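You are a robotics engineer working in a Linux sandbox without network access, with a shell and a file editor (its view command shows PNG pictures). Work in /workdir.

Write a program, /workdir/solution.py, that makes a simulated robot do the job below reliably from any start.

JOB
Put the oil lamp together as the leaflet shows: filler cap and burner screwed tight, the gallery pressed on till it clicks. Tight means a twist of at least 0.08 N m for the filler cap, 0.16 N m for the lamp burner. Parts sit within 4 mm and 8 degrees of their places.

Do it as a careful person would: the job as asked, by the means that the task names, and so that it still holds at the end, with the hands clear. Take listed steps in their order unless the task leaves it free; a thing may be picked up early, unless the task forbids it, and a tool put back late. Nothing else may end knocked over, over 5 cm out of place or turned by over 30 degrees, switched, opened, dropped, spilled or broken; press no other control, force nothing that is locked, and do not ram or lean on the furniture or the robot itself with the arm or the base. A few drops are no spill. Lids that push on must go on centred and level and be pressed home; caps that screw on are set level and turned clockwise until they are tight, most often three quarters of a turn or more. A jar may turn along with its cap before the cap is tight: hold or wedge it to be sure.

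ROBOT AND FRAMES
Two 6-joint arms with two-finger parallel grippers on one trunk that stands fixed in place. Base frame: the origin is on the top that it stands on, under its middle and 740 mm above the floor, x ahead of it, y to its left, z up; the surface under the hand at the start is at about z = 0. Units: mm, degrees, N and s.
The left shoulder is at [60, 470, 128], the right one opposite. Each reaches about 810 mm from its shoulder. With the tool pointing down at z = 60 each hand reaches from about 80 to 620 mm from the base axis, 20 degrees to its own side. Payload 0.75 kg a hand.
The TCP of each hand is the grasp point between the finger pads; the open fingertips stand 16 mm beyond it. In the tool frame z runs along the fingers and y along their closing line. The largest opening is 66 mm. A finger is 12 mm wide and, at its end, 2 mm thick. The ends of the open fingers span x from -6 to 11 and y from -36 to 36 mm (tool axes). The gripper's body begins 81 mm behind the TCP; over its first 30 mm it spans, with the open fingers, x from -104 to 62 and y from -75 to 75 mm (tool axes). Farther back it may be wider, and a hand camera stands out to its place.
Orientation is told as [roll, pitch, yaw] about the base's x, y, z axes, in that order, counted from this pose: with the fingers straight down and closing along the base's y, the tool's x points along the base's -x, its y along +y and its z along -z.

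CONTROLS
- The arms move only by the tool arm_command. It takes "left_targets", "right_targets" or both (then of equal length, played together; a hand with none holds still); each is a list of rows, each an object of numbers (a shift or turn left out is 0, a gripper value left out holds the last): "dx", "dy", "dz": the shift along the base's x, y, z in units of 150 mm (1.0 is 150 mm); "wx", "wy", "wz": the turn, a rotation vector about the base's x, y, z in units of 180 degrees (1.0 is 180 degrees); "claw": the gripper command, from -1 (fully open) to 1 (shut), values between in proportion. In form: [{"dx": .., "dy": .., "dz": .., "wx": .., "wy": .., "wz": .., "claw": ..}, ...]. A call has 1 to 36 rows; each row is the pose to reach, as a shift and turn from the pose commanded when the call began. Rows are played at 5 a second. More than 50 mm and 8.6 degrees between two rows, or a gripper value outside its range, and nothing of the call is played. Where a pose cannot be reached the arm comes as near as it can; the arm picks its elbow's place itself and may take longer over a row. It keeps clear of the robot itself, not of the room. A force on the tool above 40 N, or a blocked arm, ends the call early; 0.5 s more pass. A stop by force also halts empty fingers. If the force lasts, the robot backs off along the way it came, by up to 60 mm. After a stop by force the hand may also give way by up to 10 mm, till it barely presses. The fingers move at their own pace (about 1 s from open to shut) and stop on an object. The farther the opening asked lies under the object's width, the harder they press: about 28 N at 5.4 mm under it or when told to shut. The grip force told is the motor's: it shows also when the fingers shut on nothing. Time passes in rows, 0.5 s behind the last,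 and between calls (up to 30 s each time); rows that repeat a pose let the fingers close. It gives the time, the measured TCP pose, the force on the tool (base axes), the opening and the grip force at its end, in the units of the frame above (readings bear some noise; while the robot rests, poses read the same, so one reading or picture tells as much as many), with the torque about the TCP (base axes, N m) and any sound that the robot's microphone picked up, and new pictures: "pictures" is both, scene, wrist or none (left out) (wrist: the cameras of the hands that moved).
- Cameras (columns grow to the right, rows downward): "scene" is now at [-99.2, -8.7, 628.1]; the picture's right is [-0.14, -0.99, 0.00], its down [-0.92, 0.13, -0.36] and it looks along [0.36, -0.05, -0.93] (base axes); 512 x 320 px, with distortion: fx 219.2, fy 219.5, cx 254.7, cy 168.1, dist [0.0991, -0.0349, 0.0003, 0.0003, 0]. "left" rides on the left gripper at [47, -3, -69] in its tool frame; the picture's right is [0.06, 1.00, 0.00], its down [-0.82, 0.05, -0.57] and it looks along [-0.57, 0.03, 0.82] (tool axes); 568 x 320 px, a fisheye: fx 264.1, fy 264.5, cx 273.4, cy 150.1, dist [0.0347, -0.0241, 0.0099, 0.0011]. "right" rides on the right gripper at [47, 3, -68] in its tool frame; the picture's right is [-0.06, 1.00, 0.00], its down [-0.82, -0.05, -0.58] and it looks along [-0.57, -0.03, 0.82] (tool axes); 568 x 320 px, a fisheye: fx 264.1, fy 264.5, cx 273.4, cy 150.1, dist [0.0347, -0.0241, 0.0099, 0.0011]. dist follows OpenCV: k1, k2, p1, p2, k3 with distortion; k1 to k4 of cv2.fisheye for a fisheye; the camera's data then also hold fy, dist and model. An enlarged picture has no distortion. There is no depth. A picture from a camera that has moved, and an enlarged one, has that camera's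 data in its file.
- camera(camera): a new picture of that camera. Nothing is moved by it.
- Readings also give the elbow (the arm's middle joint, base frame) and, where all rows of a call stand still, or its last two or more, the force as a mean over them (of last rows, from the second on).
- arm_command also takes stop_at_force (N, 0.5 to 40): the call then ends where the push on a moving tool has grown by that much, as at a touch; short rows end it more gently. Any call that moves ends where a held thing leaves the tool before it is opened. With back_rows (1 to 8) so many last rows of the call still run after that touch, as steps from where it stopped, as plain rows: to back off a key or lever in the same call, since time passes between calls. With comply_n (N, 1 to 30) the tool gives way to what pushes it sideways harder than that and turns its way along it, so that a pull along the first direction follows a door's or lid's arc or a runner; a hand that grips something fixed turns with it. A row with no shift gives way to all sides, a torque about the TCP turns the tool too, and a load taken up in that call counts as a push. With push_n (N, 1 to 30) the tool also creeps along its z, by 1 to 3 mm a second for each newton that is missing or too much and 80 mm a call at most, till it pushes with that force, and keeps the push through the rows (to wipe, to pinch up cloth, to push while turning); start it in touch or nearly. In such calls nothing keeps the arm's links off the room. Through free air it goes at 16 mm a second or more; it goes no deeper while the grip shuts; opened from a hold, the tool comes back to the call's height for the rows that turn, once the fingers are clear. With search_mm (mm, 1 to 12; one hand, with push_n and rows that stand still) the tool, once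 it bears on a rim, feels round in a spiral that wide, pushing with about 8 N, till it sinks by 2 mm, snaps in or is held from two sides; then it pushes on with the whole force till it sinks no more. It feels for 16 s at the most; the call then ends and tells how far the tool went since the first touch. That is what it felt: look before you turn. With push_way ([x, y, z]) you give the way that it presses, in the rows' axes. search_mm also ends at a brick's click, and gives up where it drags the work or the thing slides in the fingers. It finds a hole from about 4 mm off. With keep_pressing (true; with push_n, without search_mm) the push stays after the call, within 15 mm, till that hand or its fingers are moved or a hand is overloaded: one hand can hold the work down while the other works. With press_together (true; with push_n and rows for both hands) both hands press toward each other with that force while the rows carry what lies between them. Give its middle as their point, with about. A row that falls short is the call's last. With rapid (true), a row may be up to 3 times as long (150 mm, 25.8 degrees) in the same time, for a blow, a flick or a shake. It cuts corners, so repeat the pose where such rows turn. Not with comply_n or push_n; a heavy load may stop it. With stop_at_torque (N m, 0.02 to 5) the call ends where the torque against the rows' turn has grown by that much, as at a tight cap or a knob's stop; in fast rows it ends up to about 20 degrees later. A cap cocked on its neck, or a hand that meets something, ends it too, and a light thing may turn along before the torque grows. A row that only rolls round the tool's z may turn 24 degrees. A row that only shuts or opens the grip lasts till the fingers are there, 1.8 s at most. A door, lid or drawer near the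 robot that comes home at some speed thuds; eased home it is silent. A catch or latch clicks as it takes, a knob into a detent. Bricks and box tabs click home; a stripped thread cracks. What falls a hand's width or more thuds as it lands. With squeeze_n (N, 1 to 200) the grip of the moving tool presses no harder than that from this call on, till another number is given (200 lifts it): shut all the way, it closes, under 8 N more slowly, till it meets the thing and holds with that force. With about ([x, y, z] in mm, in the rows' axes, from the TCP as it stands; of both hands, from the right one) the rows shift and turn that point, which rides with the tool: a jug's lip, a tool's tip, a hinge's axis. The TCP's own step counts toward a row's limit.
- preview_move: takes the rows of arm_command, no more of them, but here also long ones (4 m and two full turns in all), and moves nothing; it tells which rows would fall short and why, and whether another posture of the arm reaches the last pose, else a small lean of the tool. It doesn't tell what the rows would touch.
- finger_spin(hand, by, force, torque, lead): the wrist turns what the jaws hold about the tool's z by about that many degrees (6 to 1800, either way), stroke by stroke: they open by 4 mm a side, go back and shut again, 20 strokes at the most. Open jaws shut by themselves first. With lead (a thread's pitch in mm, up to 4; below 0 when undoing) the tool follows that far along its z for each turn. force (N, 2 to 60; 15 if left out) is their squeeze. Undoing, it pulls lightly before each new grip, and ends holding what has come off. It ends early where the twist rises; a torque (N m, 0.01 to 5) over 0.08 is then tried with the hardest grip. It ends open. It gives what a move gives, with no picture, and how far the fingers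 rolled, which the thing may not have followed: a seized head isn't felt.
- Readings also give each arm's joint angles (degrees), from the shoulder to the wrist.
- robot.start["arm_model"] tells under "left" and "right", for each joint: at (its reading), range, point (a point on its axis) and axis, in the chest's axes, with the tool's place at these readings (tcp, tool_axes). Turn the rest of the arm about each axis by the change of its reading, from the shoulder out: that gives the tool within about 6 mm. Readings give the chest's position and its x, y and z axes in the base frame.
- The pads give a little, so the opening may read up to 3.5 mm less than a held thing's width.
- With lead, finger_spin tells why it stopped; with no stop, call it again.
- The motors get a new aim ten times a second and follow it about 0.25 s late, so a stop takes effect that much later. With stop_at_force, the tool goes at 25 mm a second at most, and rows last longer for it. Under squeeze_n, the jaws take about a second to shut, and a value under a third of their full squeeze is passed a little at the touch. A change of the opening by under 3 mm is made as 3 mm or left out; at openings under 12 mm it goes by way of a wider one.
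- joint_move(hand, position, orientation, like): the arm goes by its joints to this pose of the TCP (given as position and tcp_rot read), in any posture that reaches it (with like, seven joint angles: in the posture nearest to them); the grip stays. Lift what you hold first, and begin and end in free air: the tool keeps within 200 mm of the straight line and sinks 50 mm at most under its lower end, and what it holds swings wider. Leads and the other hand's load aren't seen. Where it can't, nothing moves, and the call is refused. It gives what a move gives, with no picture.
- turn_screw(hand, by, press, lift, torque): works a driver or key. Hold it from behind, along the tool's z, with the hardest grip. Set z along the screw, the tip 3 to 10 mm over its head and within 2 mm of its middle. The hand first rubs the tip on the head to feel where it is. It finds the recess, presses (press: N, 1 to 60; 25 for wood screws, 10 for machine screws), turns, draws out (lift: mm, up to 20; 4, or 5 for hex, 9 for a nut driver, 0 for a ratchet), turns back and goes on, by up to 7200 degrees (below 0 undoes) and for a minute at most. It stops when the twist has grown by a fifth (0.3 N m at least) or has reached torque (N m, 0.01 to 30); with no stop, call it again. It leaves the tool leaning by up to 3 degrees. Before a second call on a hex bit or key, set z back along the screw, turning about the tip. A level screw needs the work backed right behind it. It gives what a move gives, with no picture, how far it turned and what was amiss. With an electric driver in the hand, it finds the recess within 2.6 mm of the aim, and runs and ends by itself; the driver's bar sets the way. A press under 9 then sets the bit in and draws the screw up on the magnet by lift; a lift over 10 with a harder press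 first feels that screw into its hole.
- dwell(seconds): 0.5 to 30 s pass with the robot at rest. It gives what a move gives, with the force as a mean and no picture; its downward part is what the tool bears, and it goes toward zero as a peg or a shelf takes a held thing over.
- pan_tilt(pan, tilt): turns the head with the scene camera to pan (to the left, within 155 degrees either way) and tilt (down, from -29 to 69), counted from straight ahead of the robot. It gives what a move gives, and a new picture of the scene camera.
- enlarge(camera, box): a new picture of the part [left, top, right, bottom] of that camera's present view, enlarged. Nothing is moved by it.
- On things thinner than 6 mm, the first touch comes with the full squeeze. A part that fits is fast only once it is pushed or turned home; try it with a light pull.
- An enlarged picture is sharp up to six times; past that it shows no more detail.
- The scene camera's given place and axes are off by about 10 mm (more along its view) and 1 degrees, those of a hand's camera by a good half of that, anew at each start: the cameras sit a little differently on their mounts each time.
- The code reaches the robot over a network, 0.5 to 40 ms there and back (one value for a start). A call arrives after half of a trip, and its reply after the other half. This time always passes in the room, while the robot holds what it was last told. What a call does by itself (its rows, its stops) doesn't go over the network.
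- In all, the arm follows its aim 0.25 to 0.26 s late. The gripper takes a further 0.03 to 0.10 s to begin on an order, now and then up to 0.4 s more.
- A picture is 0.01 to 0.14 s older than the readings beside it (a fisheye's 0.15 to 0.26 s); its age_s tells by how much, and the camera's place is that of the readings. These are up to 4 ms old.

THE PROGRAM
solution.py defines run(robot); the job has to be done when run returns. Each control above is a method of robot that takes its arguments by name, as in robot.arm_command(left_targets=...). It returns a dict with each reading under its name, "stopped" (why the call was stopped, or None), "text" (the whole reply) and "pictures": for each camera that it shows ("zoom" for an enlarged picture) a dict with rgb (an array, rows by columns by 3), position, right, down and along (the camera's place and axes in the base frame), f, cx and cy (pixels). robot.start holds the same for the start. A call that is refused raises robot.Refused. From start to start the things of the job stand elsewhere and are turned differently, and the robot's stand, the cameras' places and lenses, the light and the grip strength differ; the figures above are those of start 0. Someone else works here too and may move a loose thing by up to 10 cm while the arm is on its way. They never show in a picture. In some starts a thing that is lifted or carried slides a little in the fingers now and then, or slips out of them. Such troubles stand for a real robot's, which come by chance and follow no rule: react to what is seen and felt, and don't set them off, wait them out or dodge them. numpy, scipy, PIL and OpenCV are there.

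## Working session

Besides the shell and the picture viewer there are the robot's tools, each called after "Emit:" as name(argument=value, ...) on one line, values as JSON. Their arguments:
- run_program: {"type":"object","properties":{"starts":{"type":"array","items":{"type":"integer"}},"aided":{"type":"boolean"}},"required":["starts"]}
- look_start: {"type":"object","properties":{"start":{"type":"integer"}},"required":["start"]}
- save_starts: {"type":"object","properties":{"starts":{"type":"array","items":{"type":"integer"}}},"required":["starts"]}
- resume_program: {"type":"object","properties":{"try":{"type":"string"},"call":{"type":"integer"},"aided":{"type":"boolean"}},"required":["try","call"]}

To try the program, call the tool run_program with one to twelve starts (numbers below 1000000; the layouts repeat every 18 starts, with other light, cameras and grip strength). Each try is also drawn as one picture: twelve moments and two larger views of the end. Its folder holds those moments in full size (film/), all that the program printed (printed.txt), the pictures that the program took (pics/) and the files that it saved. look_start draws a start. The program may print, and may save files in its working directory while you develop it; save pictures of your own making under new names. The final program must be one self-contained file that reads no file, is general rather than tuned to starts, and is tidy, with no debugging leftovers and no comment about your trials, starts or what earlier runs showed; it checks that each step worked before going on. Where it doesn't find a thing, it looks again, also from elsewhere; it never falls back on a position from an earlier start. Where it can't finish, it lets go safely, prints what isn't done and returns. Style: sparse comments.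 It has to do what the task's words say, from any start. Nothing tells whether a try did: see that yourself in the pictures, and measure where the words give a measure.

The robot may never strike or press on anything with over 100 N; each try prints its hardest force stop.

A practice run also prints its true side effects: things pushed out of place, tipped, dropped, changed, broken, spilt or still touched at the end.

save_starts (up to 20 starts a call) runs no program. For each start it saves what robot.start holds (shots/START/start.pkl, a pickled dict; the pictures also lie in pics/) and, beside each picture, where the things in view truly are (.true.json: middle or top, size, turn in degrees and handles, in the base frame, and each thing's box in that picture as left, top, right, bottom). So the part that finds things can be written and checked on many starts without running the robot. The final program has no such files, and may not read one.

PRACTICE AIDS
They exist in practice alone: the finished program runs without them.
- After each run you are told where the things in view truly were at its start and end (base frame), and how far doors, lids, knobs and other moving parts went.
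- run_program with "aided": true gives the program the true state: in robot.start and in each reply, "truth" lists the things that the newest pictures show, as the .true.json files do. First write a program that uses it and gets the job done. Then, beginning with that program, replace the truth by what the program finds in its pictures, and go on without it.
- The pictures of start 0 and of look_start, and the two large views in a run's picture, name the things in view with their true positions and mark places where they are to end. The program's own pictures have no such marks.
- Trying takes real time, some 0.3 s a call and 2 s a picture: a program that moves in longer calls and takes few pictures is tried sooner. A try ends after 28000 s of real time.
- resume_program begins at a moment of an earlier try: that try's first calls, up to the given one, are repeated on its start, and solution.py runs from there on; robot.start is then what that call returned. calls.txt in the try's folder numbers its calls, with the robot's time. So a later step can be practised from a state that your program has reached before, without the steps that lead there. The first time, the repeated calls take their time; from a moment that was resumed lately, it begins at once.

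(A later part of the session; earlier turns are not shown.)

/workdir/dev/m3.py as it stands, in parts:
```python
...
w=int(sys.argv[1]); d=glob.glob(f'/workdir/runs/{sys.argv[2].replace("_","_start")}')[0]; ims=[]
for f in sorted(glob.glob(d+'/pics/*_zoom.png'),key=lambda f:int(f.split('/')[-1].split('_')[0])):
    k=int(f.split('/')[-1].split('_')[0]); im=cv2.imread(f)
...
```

View /workdir/pics/a.png

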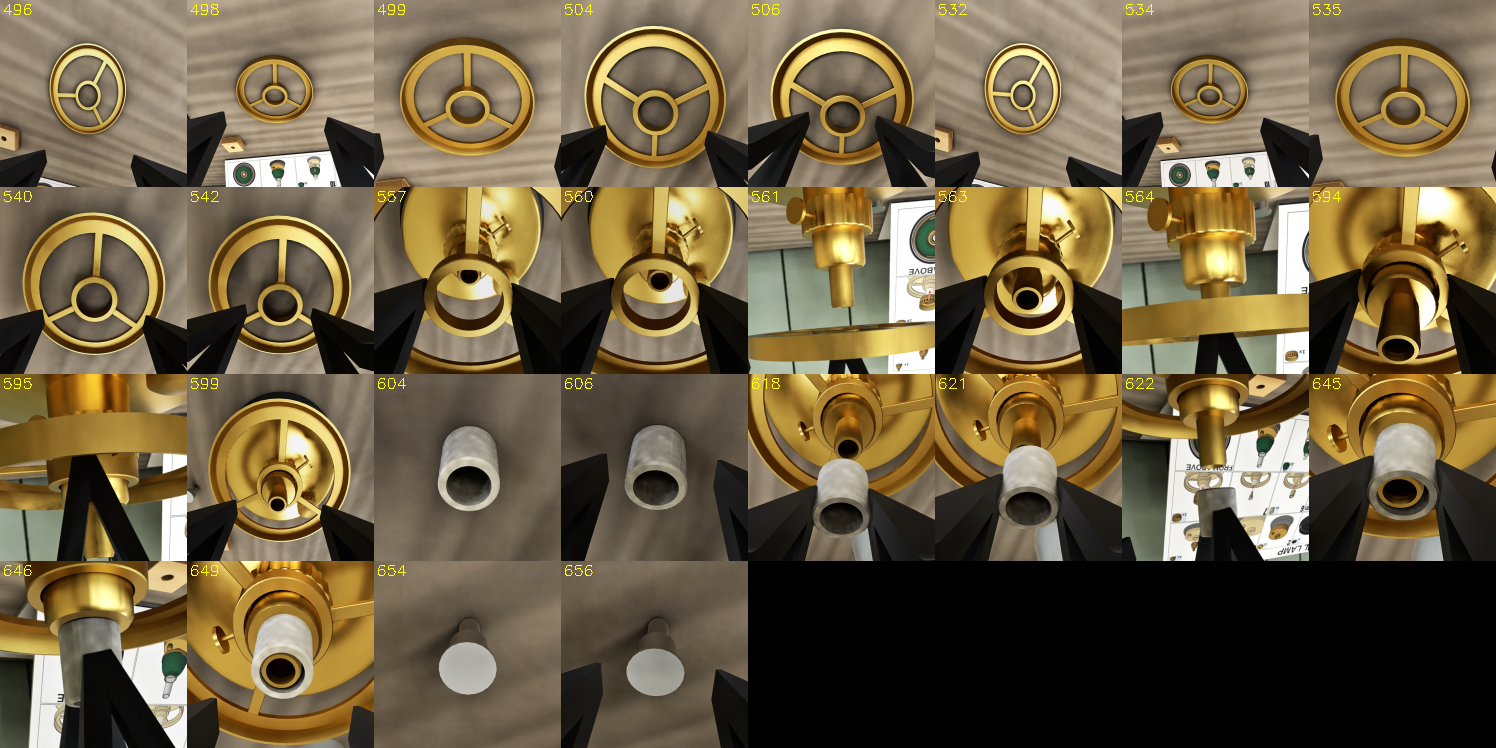

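Emit:
run_program(starts=[4012,4013,4014,4015,4016,4017,5005,5006,5007,5013,5017,5021])

```text
start 4012: the program ran to its end; ended at 915 s after 695 calls; force stops 0; side effects: none; picture: runs/058_start4012/film.png
truly, at the start (base frame, mm): iron lamp stand middle [176.0, -17.0, 13.0], turned -167.0 degrees; brass lamp font middle [55.0, 244.0, 30.0], turned -60.0 degrees; shade ring middle [246.0, 265.0, 6.0], turned -103.0 degrees; round wick middle [302.0, -65.0, 13.0], turned -76.0 degrees; flame spreader middle [368.0, -153.0, 16.0], turned -103.0 degrees; glass chimney middle [450.0, -96.0, 75.0], turned -28.0 degrees; green lamp shade middle [261.0, -297.0, 44.0], turned -54.0 degrees; filler cap middle [-80.0, -142.0, 8.0], turned -90.0 degrees; lamp burner middle [20.0, -118.0, 34.0], turned -120.0 degrees; chimney gallery middle [110.0, -273.0, 14.0], turned 79.0 degrees; drilled block middle [333.0, 80.0, 10.0], turned -90.0 degrees; oil lamp leaflet middle [485.0, 253.0, 133.0], turned -90.0 degrees
truly, at the end (base frame, mm): iron lamp stand middle [177.0, -17.0, 13.0], turned -167.0 degrees; brass lamp font middle [176.0, -17.0, 40.0], turned -57.0 degrees; shade ring middle [175.0, -16.0, 92.0], turned 157.0 degrees; round wick middle [176.0, -17.0, 119.0], turned -70.0 degrees; flame spreader middle [176.0, -18.0, 128.0], turned -69.0 degrees; glass chimney middle [175.0, -17.0, 184.0], turned 25.0 degrees; green lamp shade middle [176.0, -17.0, 133.0], turned -2.0 degrees; filler cap middle [203.0, -59.0, 62.0], turned -158.0 degrees; oil lamp leaflet middle [485.0, 253.0, 133.0], turned -90.0 degrees
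The font is on.
The cap bore a twist of 0.18 N m.
The cap bore a twist of 0.26 N m.
The cap is on.
The burner bore a twist of 0.26 N m.
The burner bore a twist of 0.27 N m.
The burner is on.
The ring is on.
The wick is on.
The spreader is on.
The gallery is on.
The chimney is on.
The shade is on.
The lamp is put together.

start 4013: the program ran to its end; ended at 1012 s after 812 calls; force stops 0; side effects: none; picture: runs/058_start4013/film.png
truly, at the start (base frame, mm): iron lamp stand middle [259.0, 116.0, 13.0], turned -93.0 degrees; brass lamp font middle [186.0, 299.0, 30.0], turned 107.0 degrees; shade ring middle [364.0, 352.0, 6.0], turned -91.0 degrees; round wick middle [65.0, 143.0, 13.0], turned 134.0 degrees; flame spreader middle [524.0, 71.0, 16.0], turned -133.0 degrees; glass chimney middle [419.0, 109.0, 75.0], turned -30.0 degrees; green lamp shade middle [403.0, -163.0, 44.0], turned -1.0 degrees; filler cap middle [142.0, -140.0, 8.0], turned -166.0 degrees; lamp burner middle [230.0, -59.0, 14.0], turned 65.0 degrees; chimney gallery middle [181.0, -224.0, 14.0], turned 50.0 degrees; drilled block middle [383.0, 230.0, 10.0], turned -90.0 degrees; oil lamp leaflet middle [545.0, 374.0, 133.0], turned -89.0 degrees
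truly, at the end (base frame, mm): iron lamp stand middle [260.0, 115.0, 13.0], turned -93.0 degrees; brass lamp font middle [260.0, 116.0, 40.0], turned 46.0 degrees; shade ring middle [261.0, 115.0, 92.0], turned -96.0 degrees; glass chimney middle [261.0, 115.0, 184.0], turned -35.0 degrees; green lamp shade middle [261.0, 116.0, 133.0], turned -5.0 degrees; oil lamp leaflet middle [545.0, 374.0, 133.0], turned -89.0 degrees; drilled block middle [383.0, 230.0, 10.0], turned -90.0 degrees
The font is on.
The cap bore a twist of 0.21 N m.
The cap bore a twist of 0.29 N m.
The cap is on.
The burner bore a twist of 0.29 N m.
The burner bore a twist of 0.27 N m.
The burner is on.
The ring is on.
The wick is on.
The spreader is on.
The gallery is on.
The chimney is on.
The shade is on.
The lamp is put together.

start 4014: the program ran to its end; ended at 1047 s after 830 calls; force stops 0; side effects: none; picture: runs/058_start4014/film.png
truly, at the start (base frame, mm): iron lamp stand middle [244.0, -6.0, 13.0], turned -98.0 degrees; brass lamp font middle [114.0, 200.0, 30.0], turned -25.0 degrees; shade ring middle [308.0, 244.0, 6.0], turned -100.0 degrees; round wick middle [99.0, -141.0, 13.0], turned -26.0 degrees; flame spreader middle [379.0, -199.0, 16.0], turned 174.0 degrees; glass chimney middle [92.0, -231.0, 75.0], turned -21.0 degrees; green lamp shade middle [352.0, -330.0, 44.0], turned 121.0 degrees; filler cap middle [367.0, -88.0, 8.0], turned 21.0 degrees; lamp burner middle [235.0, -176.0, 14.0], turned 160.0 degrees; chimney gallery middle [212.0, -393.0, 14.0], turned -97.0 degrees; drilled block middle [383.0, 80.0, 10.0], turned -90.0 degrees; oil lamp leaflet middle [554.0, 183.0, 133.0], turned -94.0 degrees
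truly, at the end (base frame, mm): iron lamp stand middle [244.0, -7.0, 13.0], turned -98.0 degrees; brass lamp font middle [244.0, -8.0, 40.0], turned -98.0 degrees; shade ring middle [244.0, -9.0, 92.0], turned -177.0 degrees; round wick middle [244.0, -9.0, 119.0], turned -8.0 degrees; flame spreader middle [243.0, -9.0, 128.0], turned -139.0 degrees; glass chimney middle [244.0, -8.0, 184.0], turned -3.0 degrees; green lamp shade middle [245.0, -8.0, 133.0], turned 109.0 degrees; filler cap middle [237.0, -58.0, 62.0], turned -17.0 degrees; lamp burner middle [237.0, -10.0, 96.0], turned -79.0 degrees
The font is on.
The cap bore a twist of 0.17 N m.
The cap bore a twist of 0.24 N m.
The cap is on.
The burner bore a twist of 0.27 N m.
The burner bore a twist of 0.29 N m.
The burner is on.
The ring is on.
The wick is on.
The spreader is on.
The gallery is on.
The chimney is on.
The shade is on.
The lamp is put together.

start 4015: the program ran to its end; ended at 1166 s after 872 calls; force stops 0; side effects: none; picture: runs/058_start4015/film.png
truly, at the start (base frame, mm): iron lamp stand middle [175.0, 60.0, 13.0], turned -88.0 degrees; brass lamp font middle [-26.0, 303.0, 30.0], turned 95.0 degrees; shade ring middle [196.0, 338.0, 6.0], turned -83.0 degrees; round wick middle [354.0, -52.0, 13.0], turned -55.0 degrees; flame spreader middle [202.0, -69.0, 16.0], turned 84.0 degrees; glass chimney middle [-159.0, -80.0, 75.0], turned 72.0 degrees; green lamp shade middle [227.0, -208.0, 44.0], turned 96.0 degrees; filler cap middle [49.0, 68.0, 8.0], turned -126.0 degrees; lamp burner middle [22.0, -105.0, 14.0], turned -152.0 degrees; chimney gallery middle [30.0, -291.0, 14.0], turned -161.0 degrees; drilled block middle [283.0, 180.0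, 10.0], turned -90.0 degrees; oil lamp leaflet middle [456.0, 340.0, 133.0], turned -92.0 degrees
truly, at the end (base frame, mm): iron lamp stand middle [175.0, 61.0, 13.0], turned -88.0 degrees; brass lamp font middle [176.0, 61.0, 40.0], turned 97.0 degrees; shade ring middle [177.0, 61.0, 92.0], turned -50.0 degrees; round wick middle [176.0, 61.0, 119.0], turned -64.0 degrees; flame spreader middle [176.0, 61.0, 128.0], turned 67.0 degrees; glass chimney middle [176.0, 61.0, 184.0], turned 14.0 degrees; green lamp shade middle [176.0, 62.0, 133.0], turned 142.0 degrees; oil lamp leaflet middle [456.0, 340.0, 133.0], turned -92.0 degrees; drilled block middle [283.0, 180.0, 10.0], turned -90.0 degrees
The font is on.
The cap bore a twist of 0.26 N m.
The cap bore a twist of 0.35 N m.
The cap is on.
Trying again: stopped in row 8 (right hand): the held thing left the tool; the commanded pose is now the measured one.
The burner bore a twist of 0.24 N m.
The burner bore a twist of 0.38 N m.
The burner is on.
The ring is on.
The wick is on.
The spreader is on.
The gallery is on.
The chimney is on.
The shade is on.
The lamp is put together.

start 4016: the program ran to its end; ended at 1056 s after 814 calls; force stops 0; side effects: none; picture: runs/058_start4016/film.png
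truly, at the start (base frame, mm): iron lamp stand middle [166.0, 43.0, 13.0], turned -88.0 degrees; brass lamp font middle [68.0, 289.0, 30.0], turned 86.0 degrees; shade ring middle [238.0, 289.0, 6.0], turned -92.0 degrees; round wick middle [-133.0, 53.0, 13.0], turned -58.0 degrees; flame spreader middle [25.0, 124.0, 16.0], turned -21.0 degrees; glass chimney middle [328.0, 20.0, 75.0], turned -177.0 degrees; green lamp shade middle [275.0, -266.0, 44.0], turned 145.0 degrees; filler cap middle [150.0, -97.0, 8.0], turned 52.0 degrees; lamp burner middle [323.0, -67.0, 14.0], turned 148.0 degrees; chimney gallery middle [38.0, -137.0, 14.0], turned -170.0 degrees; oil lamp leaflet middle [460.0, 273.0, 133.0], turned -90.0 degrees; drilled block middle [283.0, 180.0, 10.0], turned -90.0 degrees
truly, at the end (base frame, mm): iron lamp stand middle [166.0, 44.0, 13.0], turned -88.0 degrees; brass lamp font middle [166.0, 45.0, 40.0], turned 40.0 degrees; shade ring middle [166.0, 44.0, 92.0], turned -109.0 degrees; flame spreader middle [166.0, 44.0, 128.0], turned -24.0 degrees; glass chimney middle [166.0, 45.0, 184.0], turned -150.0 degrees; green lamp shade middle [166.0, 44.0, 133.0], turned -158.0 degrees; lamp burner middle [168.0, 38.0, 96.0], turned 16.0 degrees; oil lamp leaflet middle [460.0, 273.0, 133.0], turned -90.0 degrees; drilled block middle [283.0, 180.0, 10.0], turned -90.0 degrees
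The font is on.
The cap bore a twist of 0.20 N m.
The cap bore a twist of 0.06 N m.
The cap bore a twist of 0.21 N m.
The cap bore a twist of 0.17 N m.
The cap is on.
The burner bore a twist of 0.25 N m.
The burner bore a twist of 0.29 N m.
The burner is on.
The ring is on.
The wick is on.
The spreader is on.
The gallery is on.
The chimney is on.
The shade is on.
The lamp is put together.

start 4017: the program ran to its end; ended at 991 s after 757 calls; force stops 0; side effects: none; picture: runs/058_start4017/film.png
truly, at the start (base frame, mm): iron lamp stand middle [234.0, 68.0, 13.0], turned -10.0 degrees; brass lamp font middle [185.0, 272.0, 30.0], turned 152.0 degrees; shade ring middle [384.0, 269.0, 6.0], turned -98.0 degrees; round wick middle [462.0, -13.0, 13.0], turned 112.0 degrees; flame spreader middle [380.0, 152.0, 16.0], turned -176.0 degrees; glass chimney middle [531.0, -45.0, 75.0], turned -143.0 degrees; green lamp shade middle [485.0, -220.0, 44.0], turned 176.0 degrees; filler cap middle [279.0, -64.0, 8.0], turned 146.0 degrees; lamp burner middle [296.0, -360.0, 14.0], turned -66.0 degrees; chimney gallery middle [350.0, -182.0, 14.0], turned 56.0 degrees; drilled block middle [433.0, 130.0, 10.0], turned -90.0 degrees; oil lamp leaflet middle [593.0, 242.0, 133.0], turned -90.0 degrees
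truly, at the end (base frame, mm): iron lamp stand middle [235.0, 66.0, 13.0], turned -10.0 degrees; brass lamp font middle [235.0, 65.0, 40.0], turned 114.0 degrees; shade ring middle [236.0, 64.0, 92.0], turned -158.0 degrees; flame spreader middle [235.0, 65.0, 128.0], turned 174.0 degrees; glass chimney middle [235.0, 65.0, 184.0], turned -123.0 degrees; green lamp shade middle [235.0, 65.0, 133.0], turned -133.0 degrees; filler cap middle [215.0, 111.0, 62.0], turned 111.0 degrees; lamp burner middle [230.0, 70.0, 96.0], turned -133.0 degrees; chimney gallery middle [235.0, 65.0, 110.0], turned 61.0 degrees
The font is on.
The cap bore a twist of 0.25 N m.
The cap bore a twist of 0.17 N m.
The cap is on.
The burner bore a twist of 0.24 N m.
The burner bore a twist of 0.29 N m.
The burner is on.
The ring is on.
The wick is on.
The spreader is on.
The gallery is on.
The chimney is on.
The shade is on.
The lamp is put together.

start 5005: the program ran to its end; ended at 1216 s after 920 calls; force stops 0; side effects: none; picture: runs/058_start5005/film.png
truly, at the start (base frame, mm): iron lamp stand middle [175.0, 60.0, 13.0], turned -88.0 degrees; brass lamp font middle [-26.0, 303.0, 30.0], turned 95.0 degrees; shade ring middle [196.0, 338.0, 6.0], turned -83.0 degrees; round wick middle [354.0, -52.0, 13.0], turned -55.0 degrees; flame spreader middle [202.0, -69.0, 16.0], turned 84.0 degrees; glass chimney middle [-159.0, -80.0, 75.0], turned 72.0 degrees; green lamp shade middle [227.0, -208.0, 44.0], turned 96.0 degrees; filler cap middle [49.0, 68.0, 8.0], turned -126.0 degrees; lamp burner middle [22.0, -105.0, 14.0], turned -152.0 degrees; chimney gallery middle [30.0, -291.0, 14.0], turned -161.0 degrees; drilled block middle [283.0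, 180.0, 10.0], turned -90.0 degrees; oil lamp leaflet middle [456.0, 340.0, 133.0], turned -92.0 degrees
truly, at the end (base frame, mm): iron lamp stand middle [176.0, 61.0, 13.0], turned -88.0 degrees; brass lamp font middle [176.0, 62.0, 40.0], turned 72.0 degrees; shade ring middle [177.0, 62.0, 92.0], turned -52.0 degrees; round wick middle [175.0, 62.0, 119.0], turned -27.0 degrees; flame spreader middle [176.0, 63.0, 128.0], turned 61.0 degrees; glass chimney middle [177.0, 62.0, 184.0], turned 16.0 degrees; green lamp shade middle [178.0, 62.0, 133.0], turned 137.0 degrees; filler cap middle [191.0, 109.0, 62.0], turned -131.0 degrees; oil lamp leaflet middle [456.0, 340.0, 133.0], turned -92.0 degrees; drilled block middle [283.0, 180.0, 10.0], turned -90.0 degrees
The font is on.
The cap bore a twist of 0.17 N m.
The cap bore a twist of 0.26 N m.
The cap is on.
Trying again: things have been moved.
The burner bore a twist of 0.24 N m.
The burner bore a twist of 0.29 N m.
The burner is on.
The ring is on.
The wick is on.
The spreader is on.
The gallery is on.
Trying again: the chimney sits 4 mm aside, -2 mm high and 1 degrees askew.
The chimney is on.
The shade is on.
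The lamp is put together.

start 5006: the program ran to its end; ended at 1044 s after 801 calls; force stops 0; side effects: none; picture: runs/058_start5006/film.png
truly, at the start (base frame, mm): iron lamp stand middle [166.0, 43.0, 13.0], turned -88.0 degrees; brass lamp font middle [68.0, 289.0, 30.0], turned 86.0 degrees; shade ring middle [238.0, 289.0, 6.0], turned -92.0 degrees; round wick middle [-133.0, 53.0, 13.0], turned -58.0 degrees; flame spreader middle [25.0, 124.0, 16.0], turned -21.0 degrees; glass chimney middle [328.0, 20.0, 75.0], turned -177.0 degrees; green lamp shade middle [275.0, -266.0, 44.0], turned 145.0 degrees; filler cap middle [150.0, -97.0, 8.0], turned 52.0 degrees; lamp burner middle [323.0, -67.0, 14.0], turned 148.0 degrees; chimney gallery middle [38.0, -137.0, 14.0], turned -170.0 degrees; oil lamp leaflet middle [460.0, 273.0, 133.0], turned -90.0 degrees; drilled block middle [283.0, 180.0, 10.0], turned -90.0 degrees
truly, at the end (base frame, mm): iron lamp stand middle [166.0, 44.0, 13.0], turned -88.0 degrees; brass lamp font middle [166.0, 45.0, 40.0], turned 47.0 degrees; shade ring middle [166.0, 45.0, 92.0], turned -128.0 degrees; flame spreader middle [166.0, 46.0, 128.0], turned -29.0 degrees; glass chimney middle [167.0, 45.0, 184.0], turned -155.0 degrees; green lamp shade middle [166.0, 46.0, 133.0], turned -161.0 degrees; lamp burner middle [166.0, 38.0, 96.0], turned 0.0 degrees; chimney gallery middle [166.0, 45.0, 110.0], turned 121.0 degrees; oil lamp leaflet middle [460.0, 273.0, 133.0], turned -90.0 degrees; drilled block middle [283.0, 180.0, 10.0], turned -90.0 degrees
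The font is on.
The cap bore a twist of 0.28 N m.
The cap bore a twist of 0.23 N m.
The cap is on.
The burner bore a twist of 0.24 N m.
The burner bore a twist of 0.26 N m.
The burner is on.
The ring is on.
The wick is on.
The spreader is on.
The gallery is on.
The chimney is on.
The shade is on.
The lamp is put together.

start 5007: the program ran to its end; ended at 926 s after 712 calls; force stops 0; side effects: none; picture: runs/058_start5007/film.png
truly, at the start (base frame, mm): iron lamp stand middle [234.0, 68.0, 13.0], turned -10.0 degrees; brass lamp font middle [185.0, 272.0, 30.0], turned 152.0 degrees; shade ring middle [384.0, 269.0, 6.0], turned -98.0 degrees; round wick middle [462.0, -13.0, 13.0], turned 112.0 degrees; flame spreader middle [380.0, 152.0, 16.0], turned -176.0 degrees; glass chimney middle [531.0, -45.0, 75.0], turned -143.0 degrees; green lamp shade middle [485.0, -220.0, 44.0], turned 176.0 degrees; filler cap middle [279.0, -64.0, 8.0], turned 146.0 degrees; lamp burner middle [296.0, -360.0, 14.0], turned -66.0 degrees; chimney gallery middle [350.0, -182.0, 14.0], turned 56.0 degrees; drilled block middle [433.0, 130.0, 10.0], turned -90.0 degrees; oil lamp leaflet middle [593.0, 242.0, 133.0], turned -90.0 degrees
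truly, at the end (base frame, mm): iron lamp stand middle [235.0, 67.0, 13.0], turned -11.0 degrees; brass lamp font middle [234.0, 68.0, 40.0], turned -179.0 degrees; shade ring middle [234.0, 68.0, 92.0], turned -111.0 degrees; round wick middle [234.0, 69.0, 119.0], turned 152.0 degrees; flame spreader middle [234.0, 68.0, 128.0], turned 146.0 degrees; glass chimney middle [234.0, 68.0, 184.0], turned -108.0 degrees; green lamp shade middle [236.0, 68.0, 133.0], turned -116.0 degrees; filler cap middle [184.0, 67.0, 62.0], turned -170.0 degrees; chimney gallery middle [234.0, 68.0, 110.0], turned 47.0 degrees
The font is on.
The cap bore a twist of 0.15 N m.
The cap bore a twist of 0.20 N m.
The cap is on.
The burner bore a twist of 0.29 N m.
The burner bore a twist of 0.25 N m.
The burner is on.
The ring is on.
The wick is on.
The spreader is on.
The gallery is on.
The chimney is on.
The shade is on.
The lamp is put together.

start 5013: the program ran to its end; ended at 1127 s after 894 calls; force stops 0; side effects: none; picture: runs/058_start5013/film.png
truly, at the start (base frame, mm): iron lamp stand middle [456.0, 51.0, 13.0], turned -98.0 degrees; brass lamp font middle [299.0, 259.0, 30.0], turned -83.0 degrees; shade ring middle [466.0, 321.0, 6.0], turned -11.0 degrees; round wick middle [225.0, -222.0, 13.0], turned -151.0 degrees; flame spreader middle [312.0, 113.0, 16.0], turned 122.0 degrees; glass chimney middle [422.0, -143.0, 75.0], turned 9.0 degrees; green lamp shade middle [452.0, -273.0, 44.0], turned 106.0 degrees; filler cap middle [215.0, 70.0, 8.0], turned 150.0 degrees; lamp burner middle [338.0, -82.0, 14.0], turned 50.0 degrees; chimney gallery middle [290.0, 10.0, 14.0], turned 142.0 degrees; drilled block middle [483.0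, 180.0, 10.0], turned -90.0 degrees; oil lamp leaflet middle [662.0, 320.0, 133.0], turned -90.0 degrees
truly, at the end (base frame, mm): iron lamp stand middle [424.0, 70.0, 13.0], turned -95.0 degrees; brass lamp font middle [425.0, 70.0, 40.0], turned 125.0 degrees; shade ring middle [425.0, 70.0, 92.0], turned -15.0 degrees; round wick middle [425.0, 71.0, 119.0], turned 179.0 degrees; flame spreader middle [425.0, 70.0, 128.0], turned 104.0 degrees; glass chimney middle [425.0, 70.0, 184.0], turned -7.0 degrees; green lamp shade middle [424.0, 69.0, 133.0], turned 167.0 degrees; filler cap middle [397.0, 111.0, 62.0], turned 135.0 degrees; lamp burner middle [420.0, 74.0, 96.0], turned -126.0 degrees; chimney gallery middle [425.0, 70.0, 110.0], turned 154.0 degrees
The font is on.
Trying again: things have been moved.
The cap bore a twist of 0.22 N m.
The cap bore a twist of 0.31 N m.
The cap is on.
The burner bore a twist of 0.42 N m.
The burner bore a twist of 0.34 N m.
The burner is on.
The ring is on.
The wick is on.
The spreader is on.
The gallery is on.
The chimney is on.
The shade is on.
The lamp is put together.

start 5017: the program ran to its end; ended at 1097 s after 834 calls; force stops 0; side effects: none; picture: runs/058_start5017/film.png
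truly, at the start (base frame, mm): iron lamp stand middle [363.0, 50.0, 13.0], turned -90.0 degrees; brass lamp font middle [150.0, 267.0, 30.0], turned -130.0 degrees; shade ring middle [365.0, 310.0, 6.0], turned -102.0 degrees; round wick middle [261.0, -88.0, 13.0], turned -75.0 degrees; flame spreader middle [496.0, 84.0, 16.0], turned -161.0 degrees; glass chimney middle [433.0, -99.0, 75.0], turned -22.0 degrees; green lamp shade middle [190.0, -243.0, 44.0], turned 121.0 degrees; filler cap middle [328.0, 201.0, 8.0], turned 93.0 degrees; lamp burner middle [582.0, -30.0, 14.0], turned 38.0 degrees; chimney gallery middle [406.0, -260.0, 14.0], turned -47.0 degrees; drilled block middle [483.0, 180.0, 10.0], turned -90.0 degrees; oil lamp leaflet middle [662.0, 320.0, 133.0], turned -90.0 degrees
truly, at the end (base frame, mm): iron lamp stand middle [363.0, 49.0, 13.0], turned -90.0 degrees; brass lamp font middle [363.0, 50.0, 40.0], turned 106.0 degrees; shade ring middle [363.0, 50.0, 92.0], turned -173.0 degrees; round wick middle [363.0, 50.0, 119.0], turned -73.0 degrees; flame spreader middle [363.0, 51.0, 128.0], turned -158.0 degrees; glass chimney middle [363.0, 51.0, 184.0], turned -17.0 degrees; green lamp shade middle [364.0, 50.0, 133.0], turned 158.0 degrees; filler cap middle [350.0, 99.0, 62.0], turned 19.0 degrees; chimney gallery middle [363.0, 50.0, 110.0], turned 14.0 degrees
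The font is on.
The cap bore a twist of 0.16 N m.
The cap bore a twist of 0.22 N m.
The cap is on.
The burner bore a twist of 0.24 N m.
The burner bore a twist of 0.26 N m.
The burner is on.
Trying again: stopped in row 8 (left hand): the held thing left the tool; the commanded pose is now the measured one.
The ring is on.
The wick is on.
The spreader is on.
The gallery is on.
The chimney is on.
The shade is on.
The lamp is put together.

start 5021: the program ran to its end; ended at 1114 s after 870 calls; force stops 0; side effects: none; picture: runs/058_start5021/film.png
truly, at the start (base frame, mm): iron lamp stand middle [259.0, 116.0, 13.0], turned -93.0 degrees; brass lamp font middle [186.0, 299.0, 30.0], turned 107.0 degrees; shade ring middle [364.0, 352.0, 6.0], turned -91.0 degrees; round wick middle [65.0, 143.0, 13.0], turned 134.0 degrees; flame spreader middle [524.0, 71.0, 16.0], turned -133.0 degrees; glass chimney middle [419.0, 109.0, 75.0], turned -30.0 degrees; green lamp shade middle [403.0, -163.0, 44.0], turned -1.0 degrees; filler cap middle [142.0, -140.0, 8.0], turned -166.0 degrees; lamp burner middle [230.0, -59.0, 14.0], turned 65.0 degrees; chimney gallery middle [181.0, -224.0, 14.0], turned 50.0 degrees; drilled block middle [383.0, 230.0, 10.0], turned -90.0 degrees; oil lamp leaflet middle [545.0, 374.0, 133.0], turned -89.0 degrees
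truly, at the end (base frame, mm): iron lamp stand middle [260.0, 114.0, 13.0], turned -93.0 degrees; brass lamp font middle [259.0, 115.0, 40.0], turned 49.0 degrees; shade ring middle [259.0, 115.0, 92.0], turned -118.0 degrees; glass chimney middle [259.0, 115.0, 184.0], turned -57.0 degrees; green lamp shade middle [259.0, 115.0, 133.0], turned 79.0 degrees; lamp burner middle [260.0, 122.0, 96.0], turned 169.0 degrees; oil lamp leaflet middle [545.0, 374.0, 133.0], turned -89.0 degrees; drilled block middle [383.0, 230.0, 10.0], turned -90.0 degrees
The font is on.
The cap bore a twist of 0.00 N m.
The cap bore a twist of 0.12 N m.
The cap bore a twist of 0.15 N m.
The cap bore a twist of 0.28 N m.
The cap is on.
Trying again: stopped in row 9 (left hand): the held thing left the tool; the commanded pose is now the measured one.
The burner bore a twist of 0.24 N m.
The burner bore a twist of 0.27 N m.
The burner is on.
The ring is on.
The wick is on.
The spreader is on.
The gallery is on.
The chimney is on.
The shade is on.
The lamp is put together.
```

```bash
cd /workdir && cat > dev/m4.py <<'E'
import sys,cv2,numpy as np,glob
w=125; rows=[]
for r in sys.argv[1:]:
    d=glob.glob(f'/workdir/runs/{r.replace("_","_start")}')[0]; ims=[]
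    for f in sorted(glob.glob(d+'/pics/*_zoom.png'),key=lambda f:int(f.split('/')[-1].split('_')[0])):
        im=cv2.imread(f)
        if im.shape[0]==im.shape[1]: ims.append((int(f.split('/')[-1].split('_')[0]),im))
    ims=ims[-78:]
    pick=[ims[i] for i in np.linspace(0,len(ims)-1,24).astype(int)]
    t=[]
    for k,im in pick:
        im=cv2.resize(im,(w,w),interpolation=cv2.INTER_AREA); cv2.putText(im,f'{r[-4:]}:{k}',(2,12),0,.4,(0,255,255)); t.append(im)
    rows+= [np.hstack(t[:12]),np.hstack(t[12:])]
cv2.imwrite('/workdir/pics/a.png',np.vstack(rows))
E
python3 dev/m4.py 058_4013 058_4015 058_4016 058_5006 058_5021
```

```text
(no output)
```

View /workdir/pics/a.png

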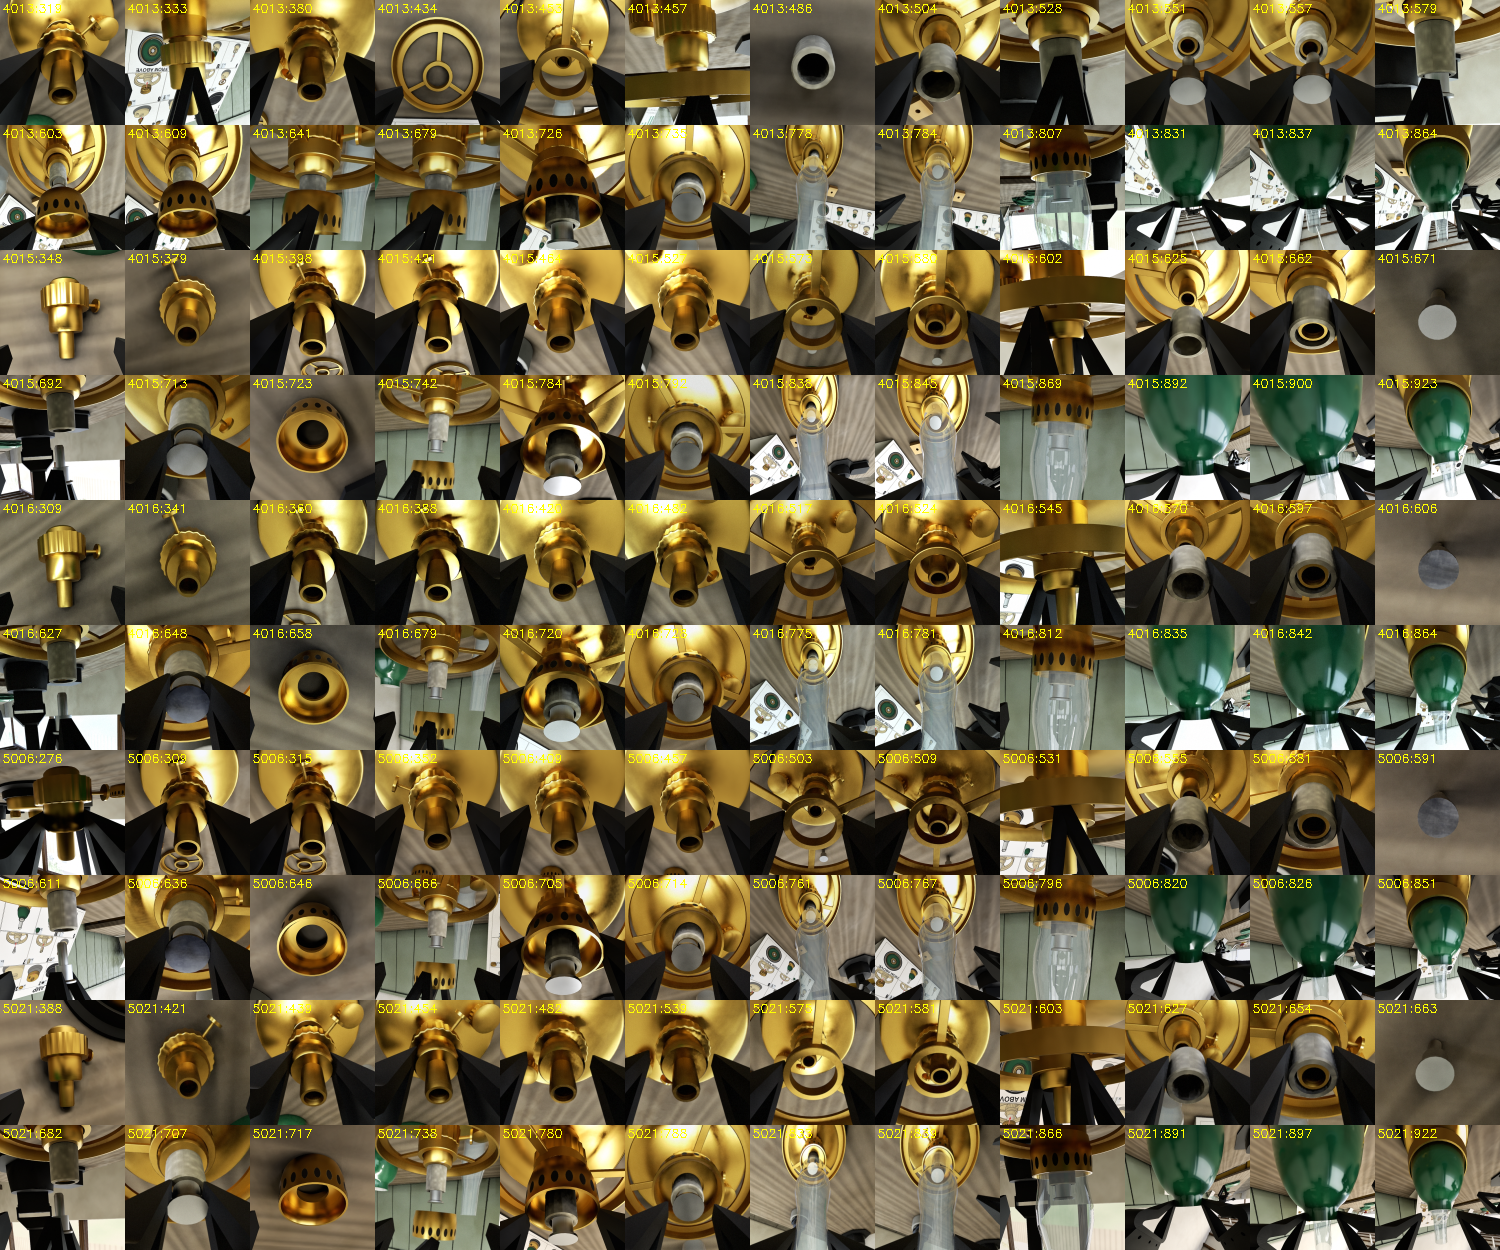

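```bash
cd /workdir && python3 - <<'E'
import cv2,numpy as np,glob
t=[]
for r,lo in (('4013',470),('4015',603),('4016',546),('5006',532),('5021',604)):
    fs=sorted(glob.glob(f'runs/058_start{r}/pics/*_zoom.png'),key=lambda f:int(f.split('/')[-1].split('_')[0]))
    c=[(int(f.split('/')[-1].split('_')[0]),cv2.imread(f)) for f in fs]
    c=[(k,im) for k,im in c if k>=lo]
    i=next(i for i,(k,im) in enumerate(c) if im.shape[0]!=im.shape[1])
    k,im=c[i-1]; im=cv2.resize(im,(300,300),interpolation=cv2.INTER_AREA); cv2.putText(im,f'{r}:{k}',(2,14),0,.5,(0,255,255)); t.append(im)
cv2.imwrite('pics/a.png',np.hstack(t))
E
cmp solution.py keep/sol_057.py && echo same; grep -nE "open\(|pickle|truth|aided|/workdir|TODO|debug|import " solution.py; grep -n "#" solution.py | cut -c1-150
```

```text
same
1:from collections import namedtuple
2:from itertools import islice, product
4:import cv2
5:import numpy as np
6:from scipy.spatial.transform import Rotation
86:# ---------------------------------------------------------------- arms
294:# ---------------------------------------------------------------- shapes and pictures
449:# ---------------------------------------------------------------- the parts
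477:# Where the fingers hold it (height on the part, depth on the tool), its width there, the tool's tilts, its mass.
491:# Degrees by which a part may sit cocked between the pads; the spreader is held by a thin disc.
497:# In the leaflet's order: what it goes on and where; how far above that it is clear of the lamp,
498:# first meets a close fit, and rests at most before it is screwed or pressed home; its play there.
513:# ---------------------------------------------------------------- what is where
796:# ---------------------------------------------------------------- finding things on the table
1005:# ---------------------------------------------------------------- keeping clear
1195:# ---------------------------------------------------------------- finding a thing that lies anyhow
1303:# ---------------------------------------------------------------- looking and moving
1305:# How far things may have moved, the parts that would show it, the share of their edges that rules it out,
1306:# and where they would have gone, if that is known.
1563:# ---------------------------------------------------------------- knowing the table
1570:# Where a hand goes to search: first behind the mast and under the arms, where the head cannot see.
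1574:# The search's score for a part that is really there; glass and bright steel show few edges.
1808:# ---------------------------------------------------------------- picking up and putting down
2043:            # From the side, glass has faint and doubled edges: they count only where they agree.
2145:                    # From the side, cap and gallery look much the same either way up.
2193:# ---------------------------------------------------------------- fitting and screwing
2276:            # It has caught on a rim: aim a little the other way, and after that round about.
2405:# ---------------------------------------------------------------- the job
```

View /workdir/pics/a.png

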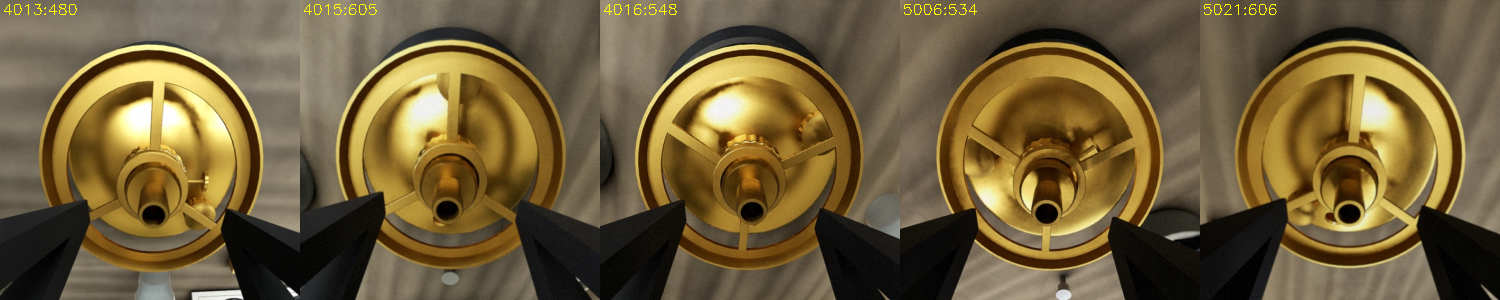

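```bash
cd /workdir && python3 -c "import ast;ast.parse(open('solution.py').read());print('ok')"
```

```text
ok
```

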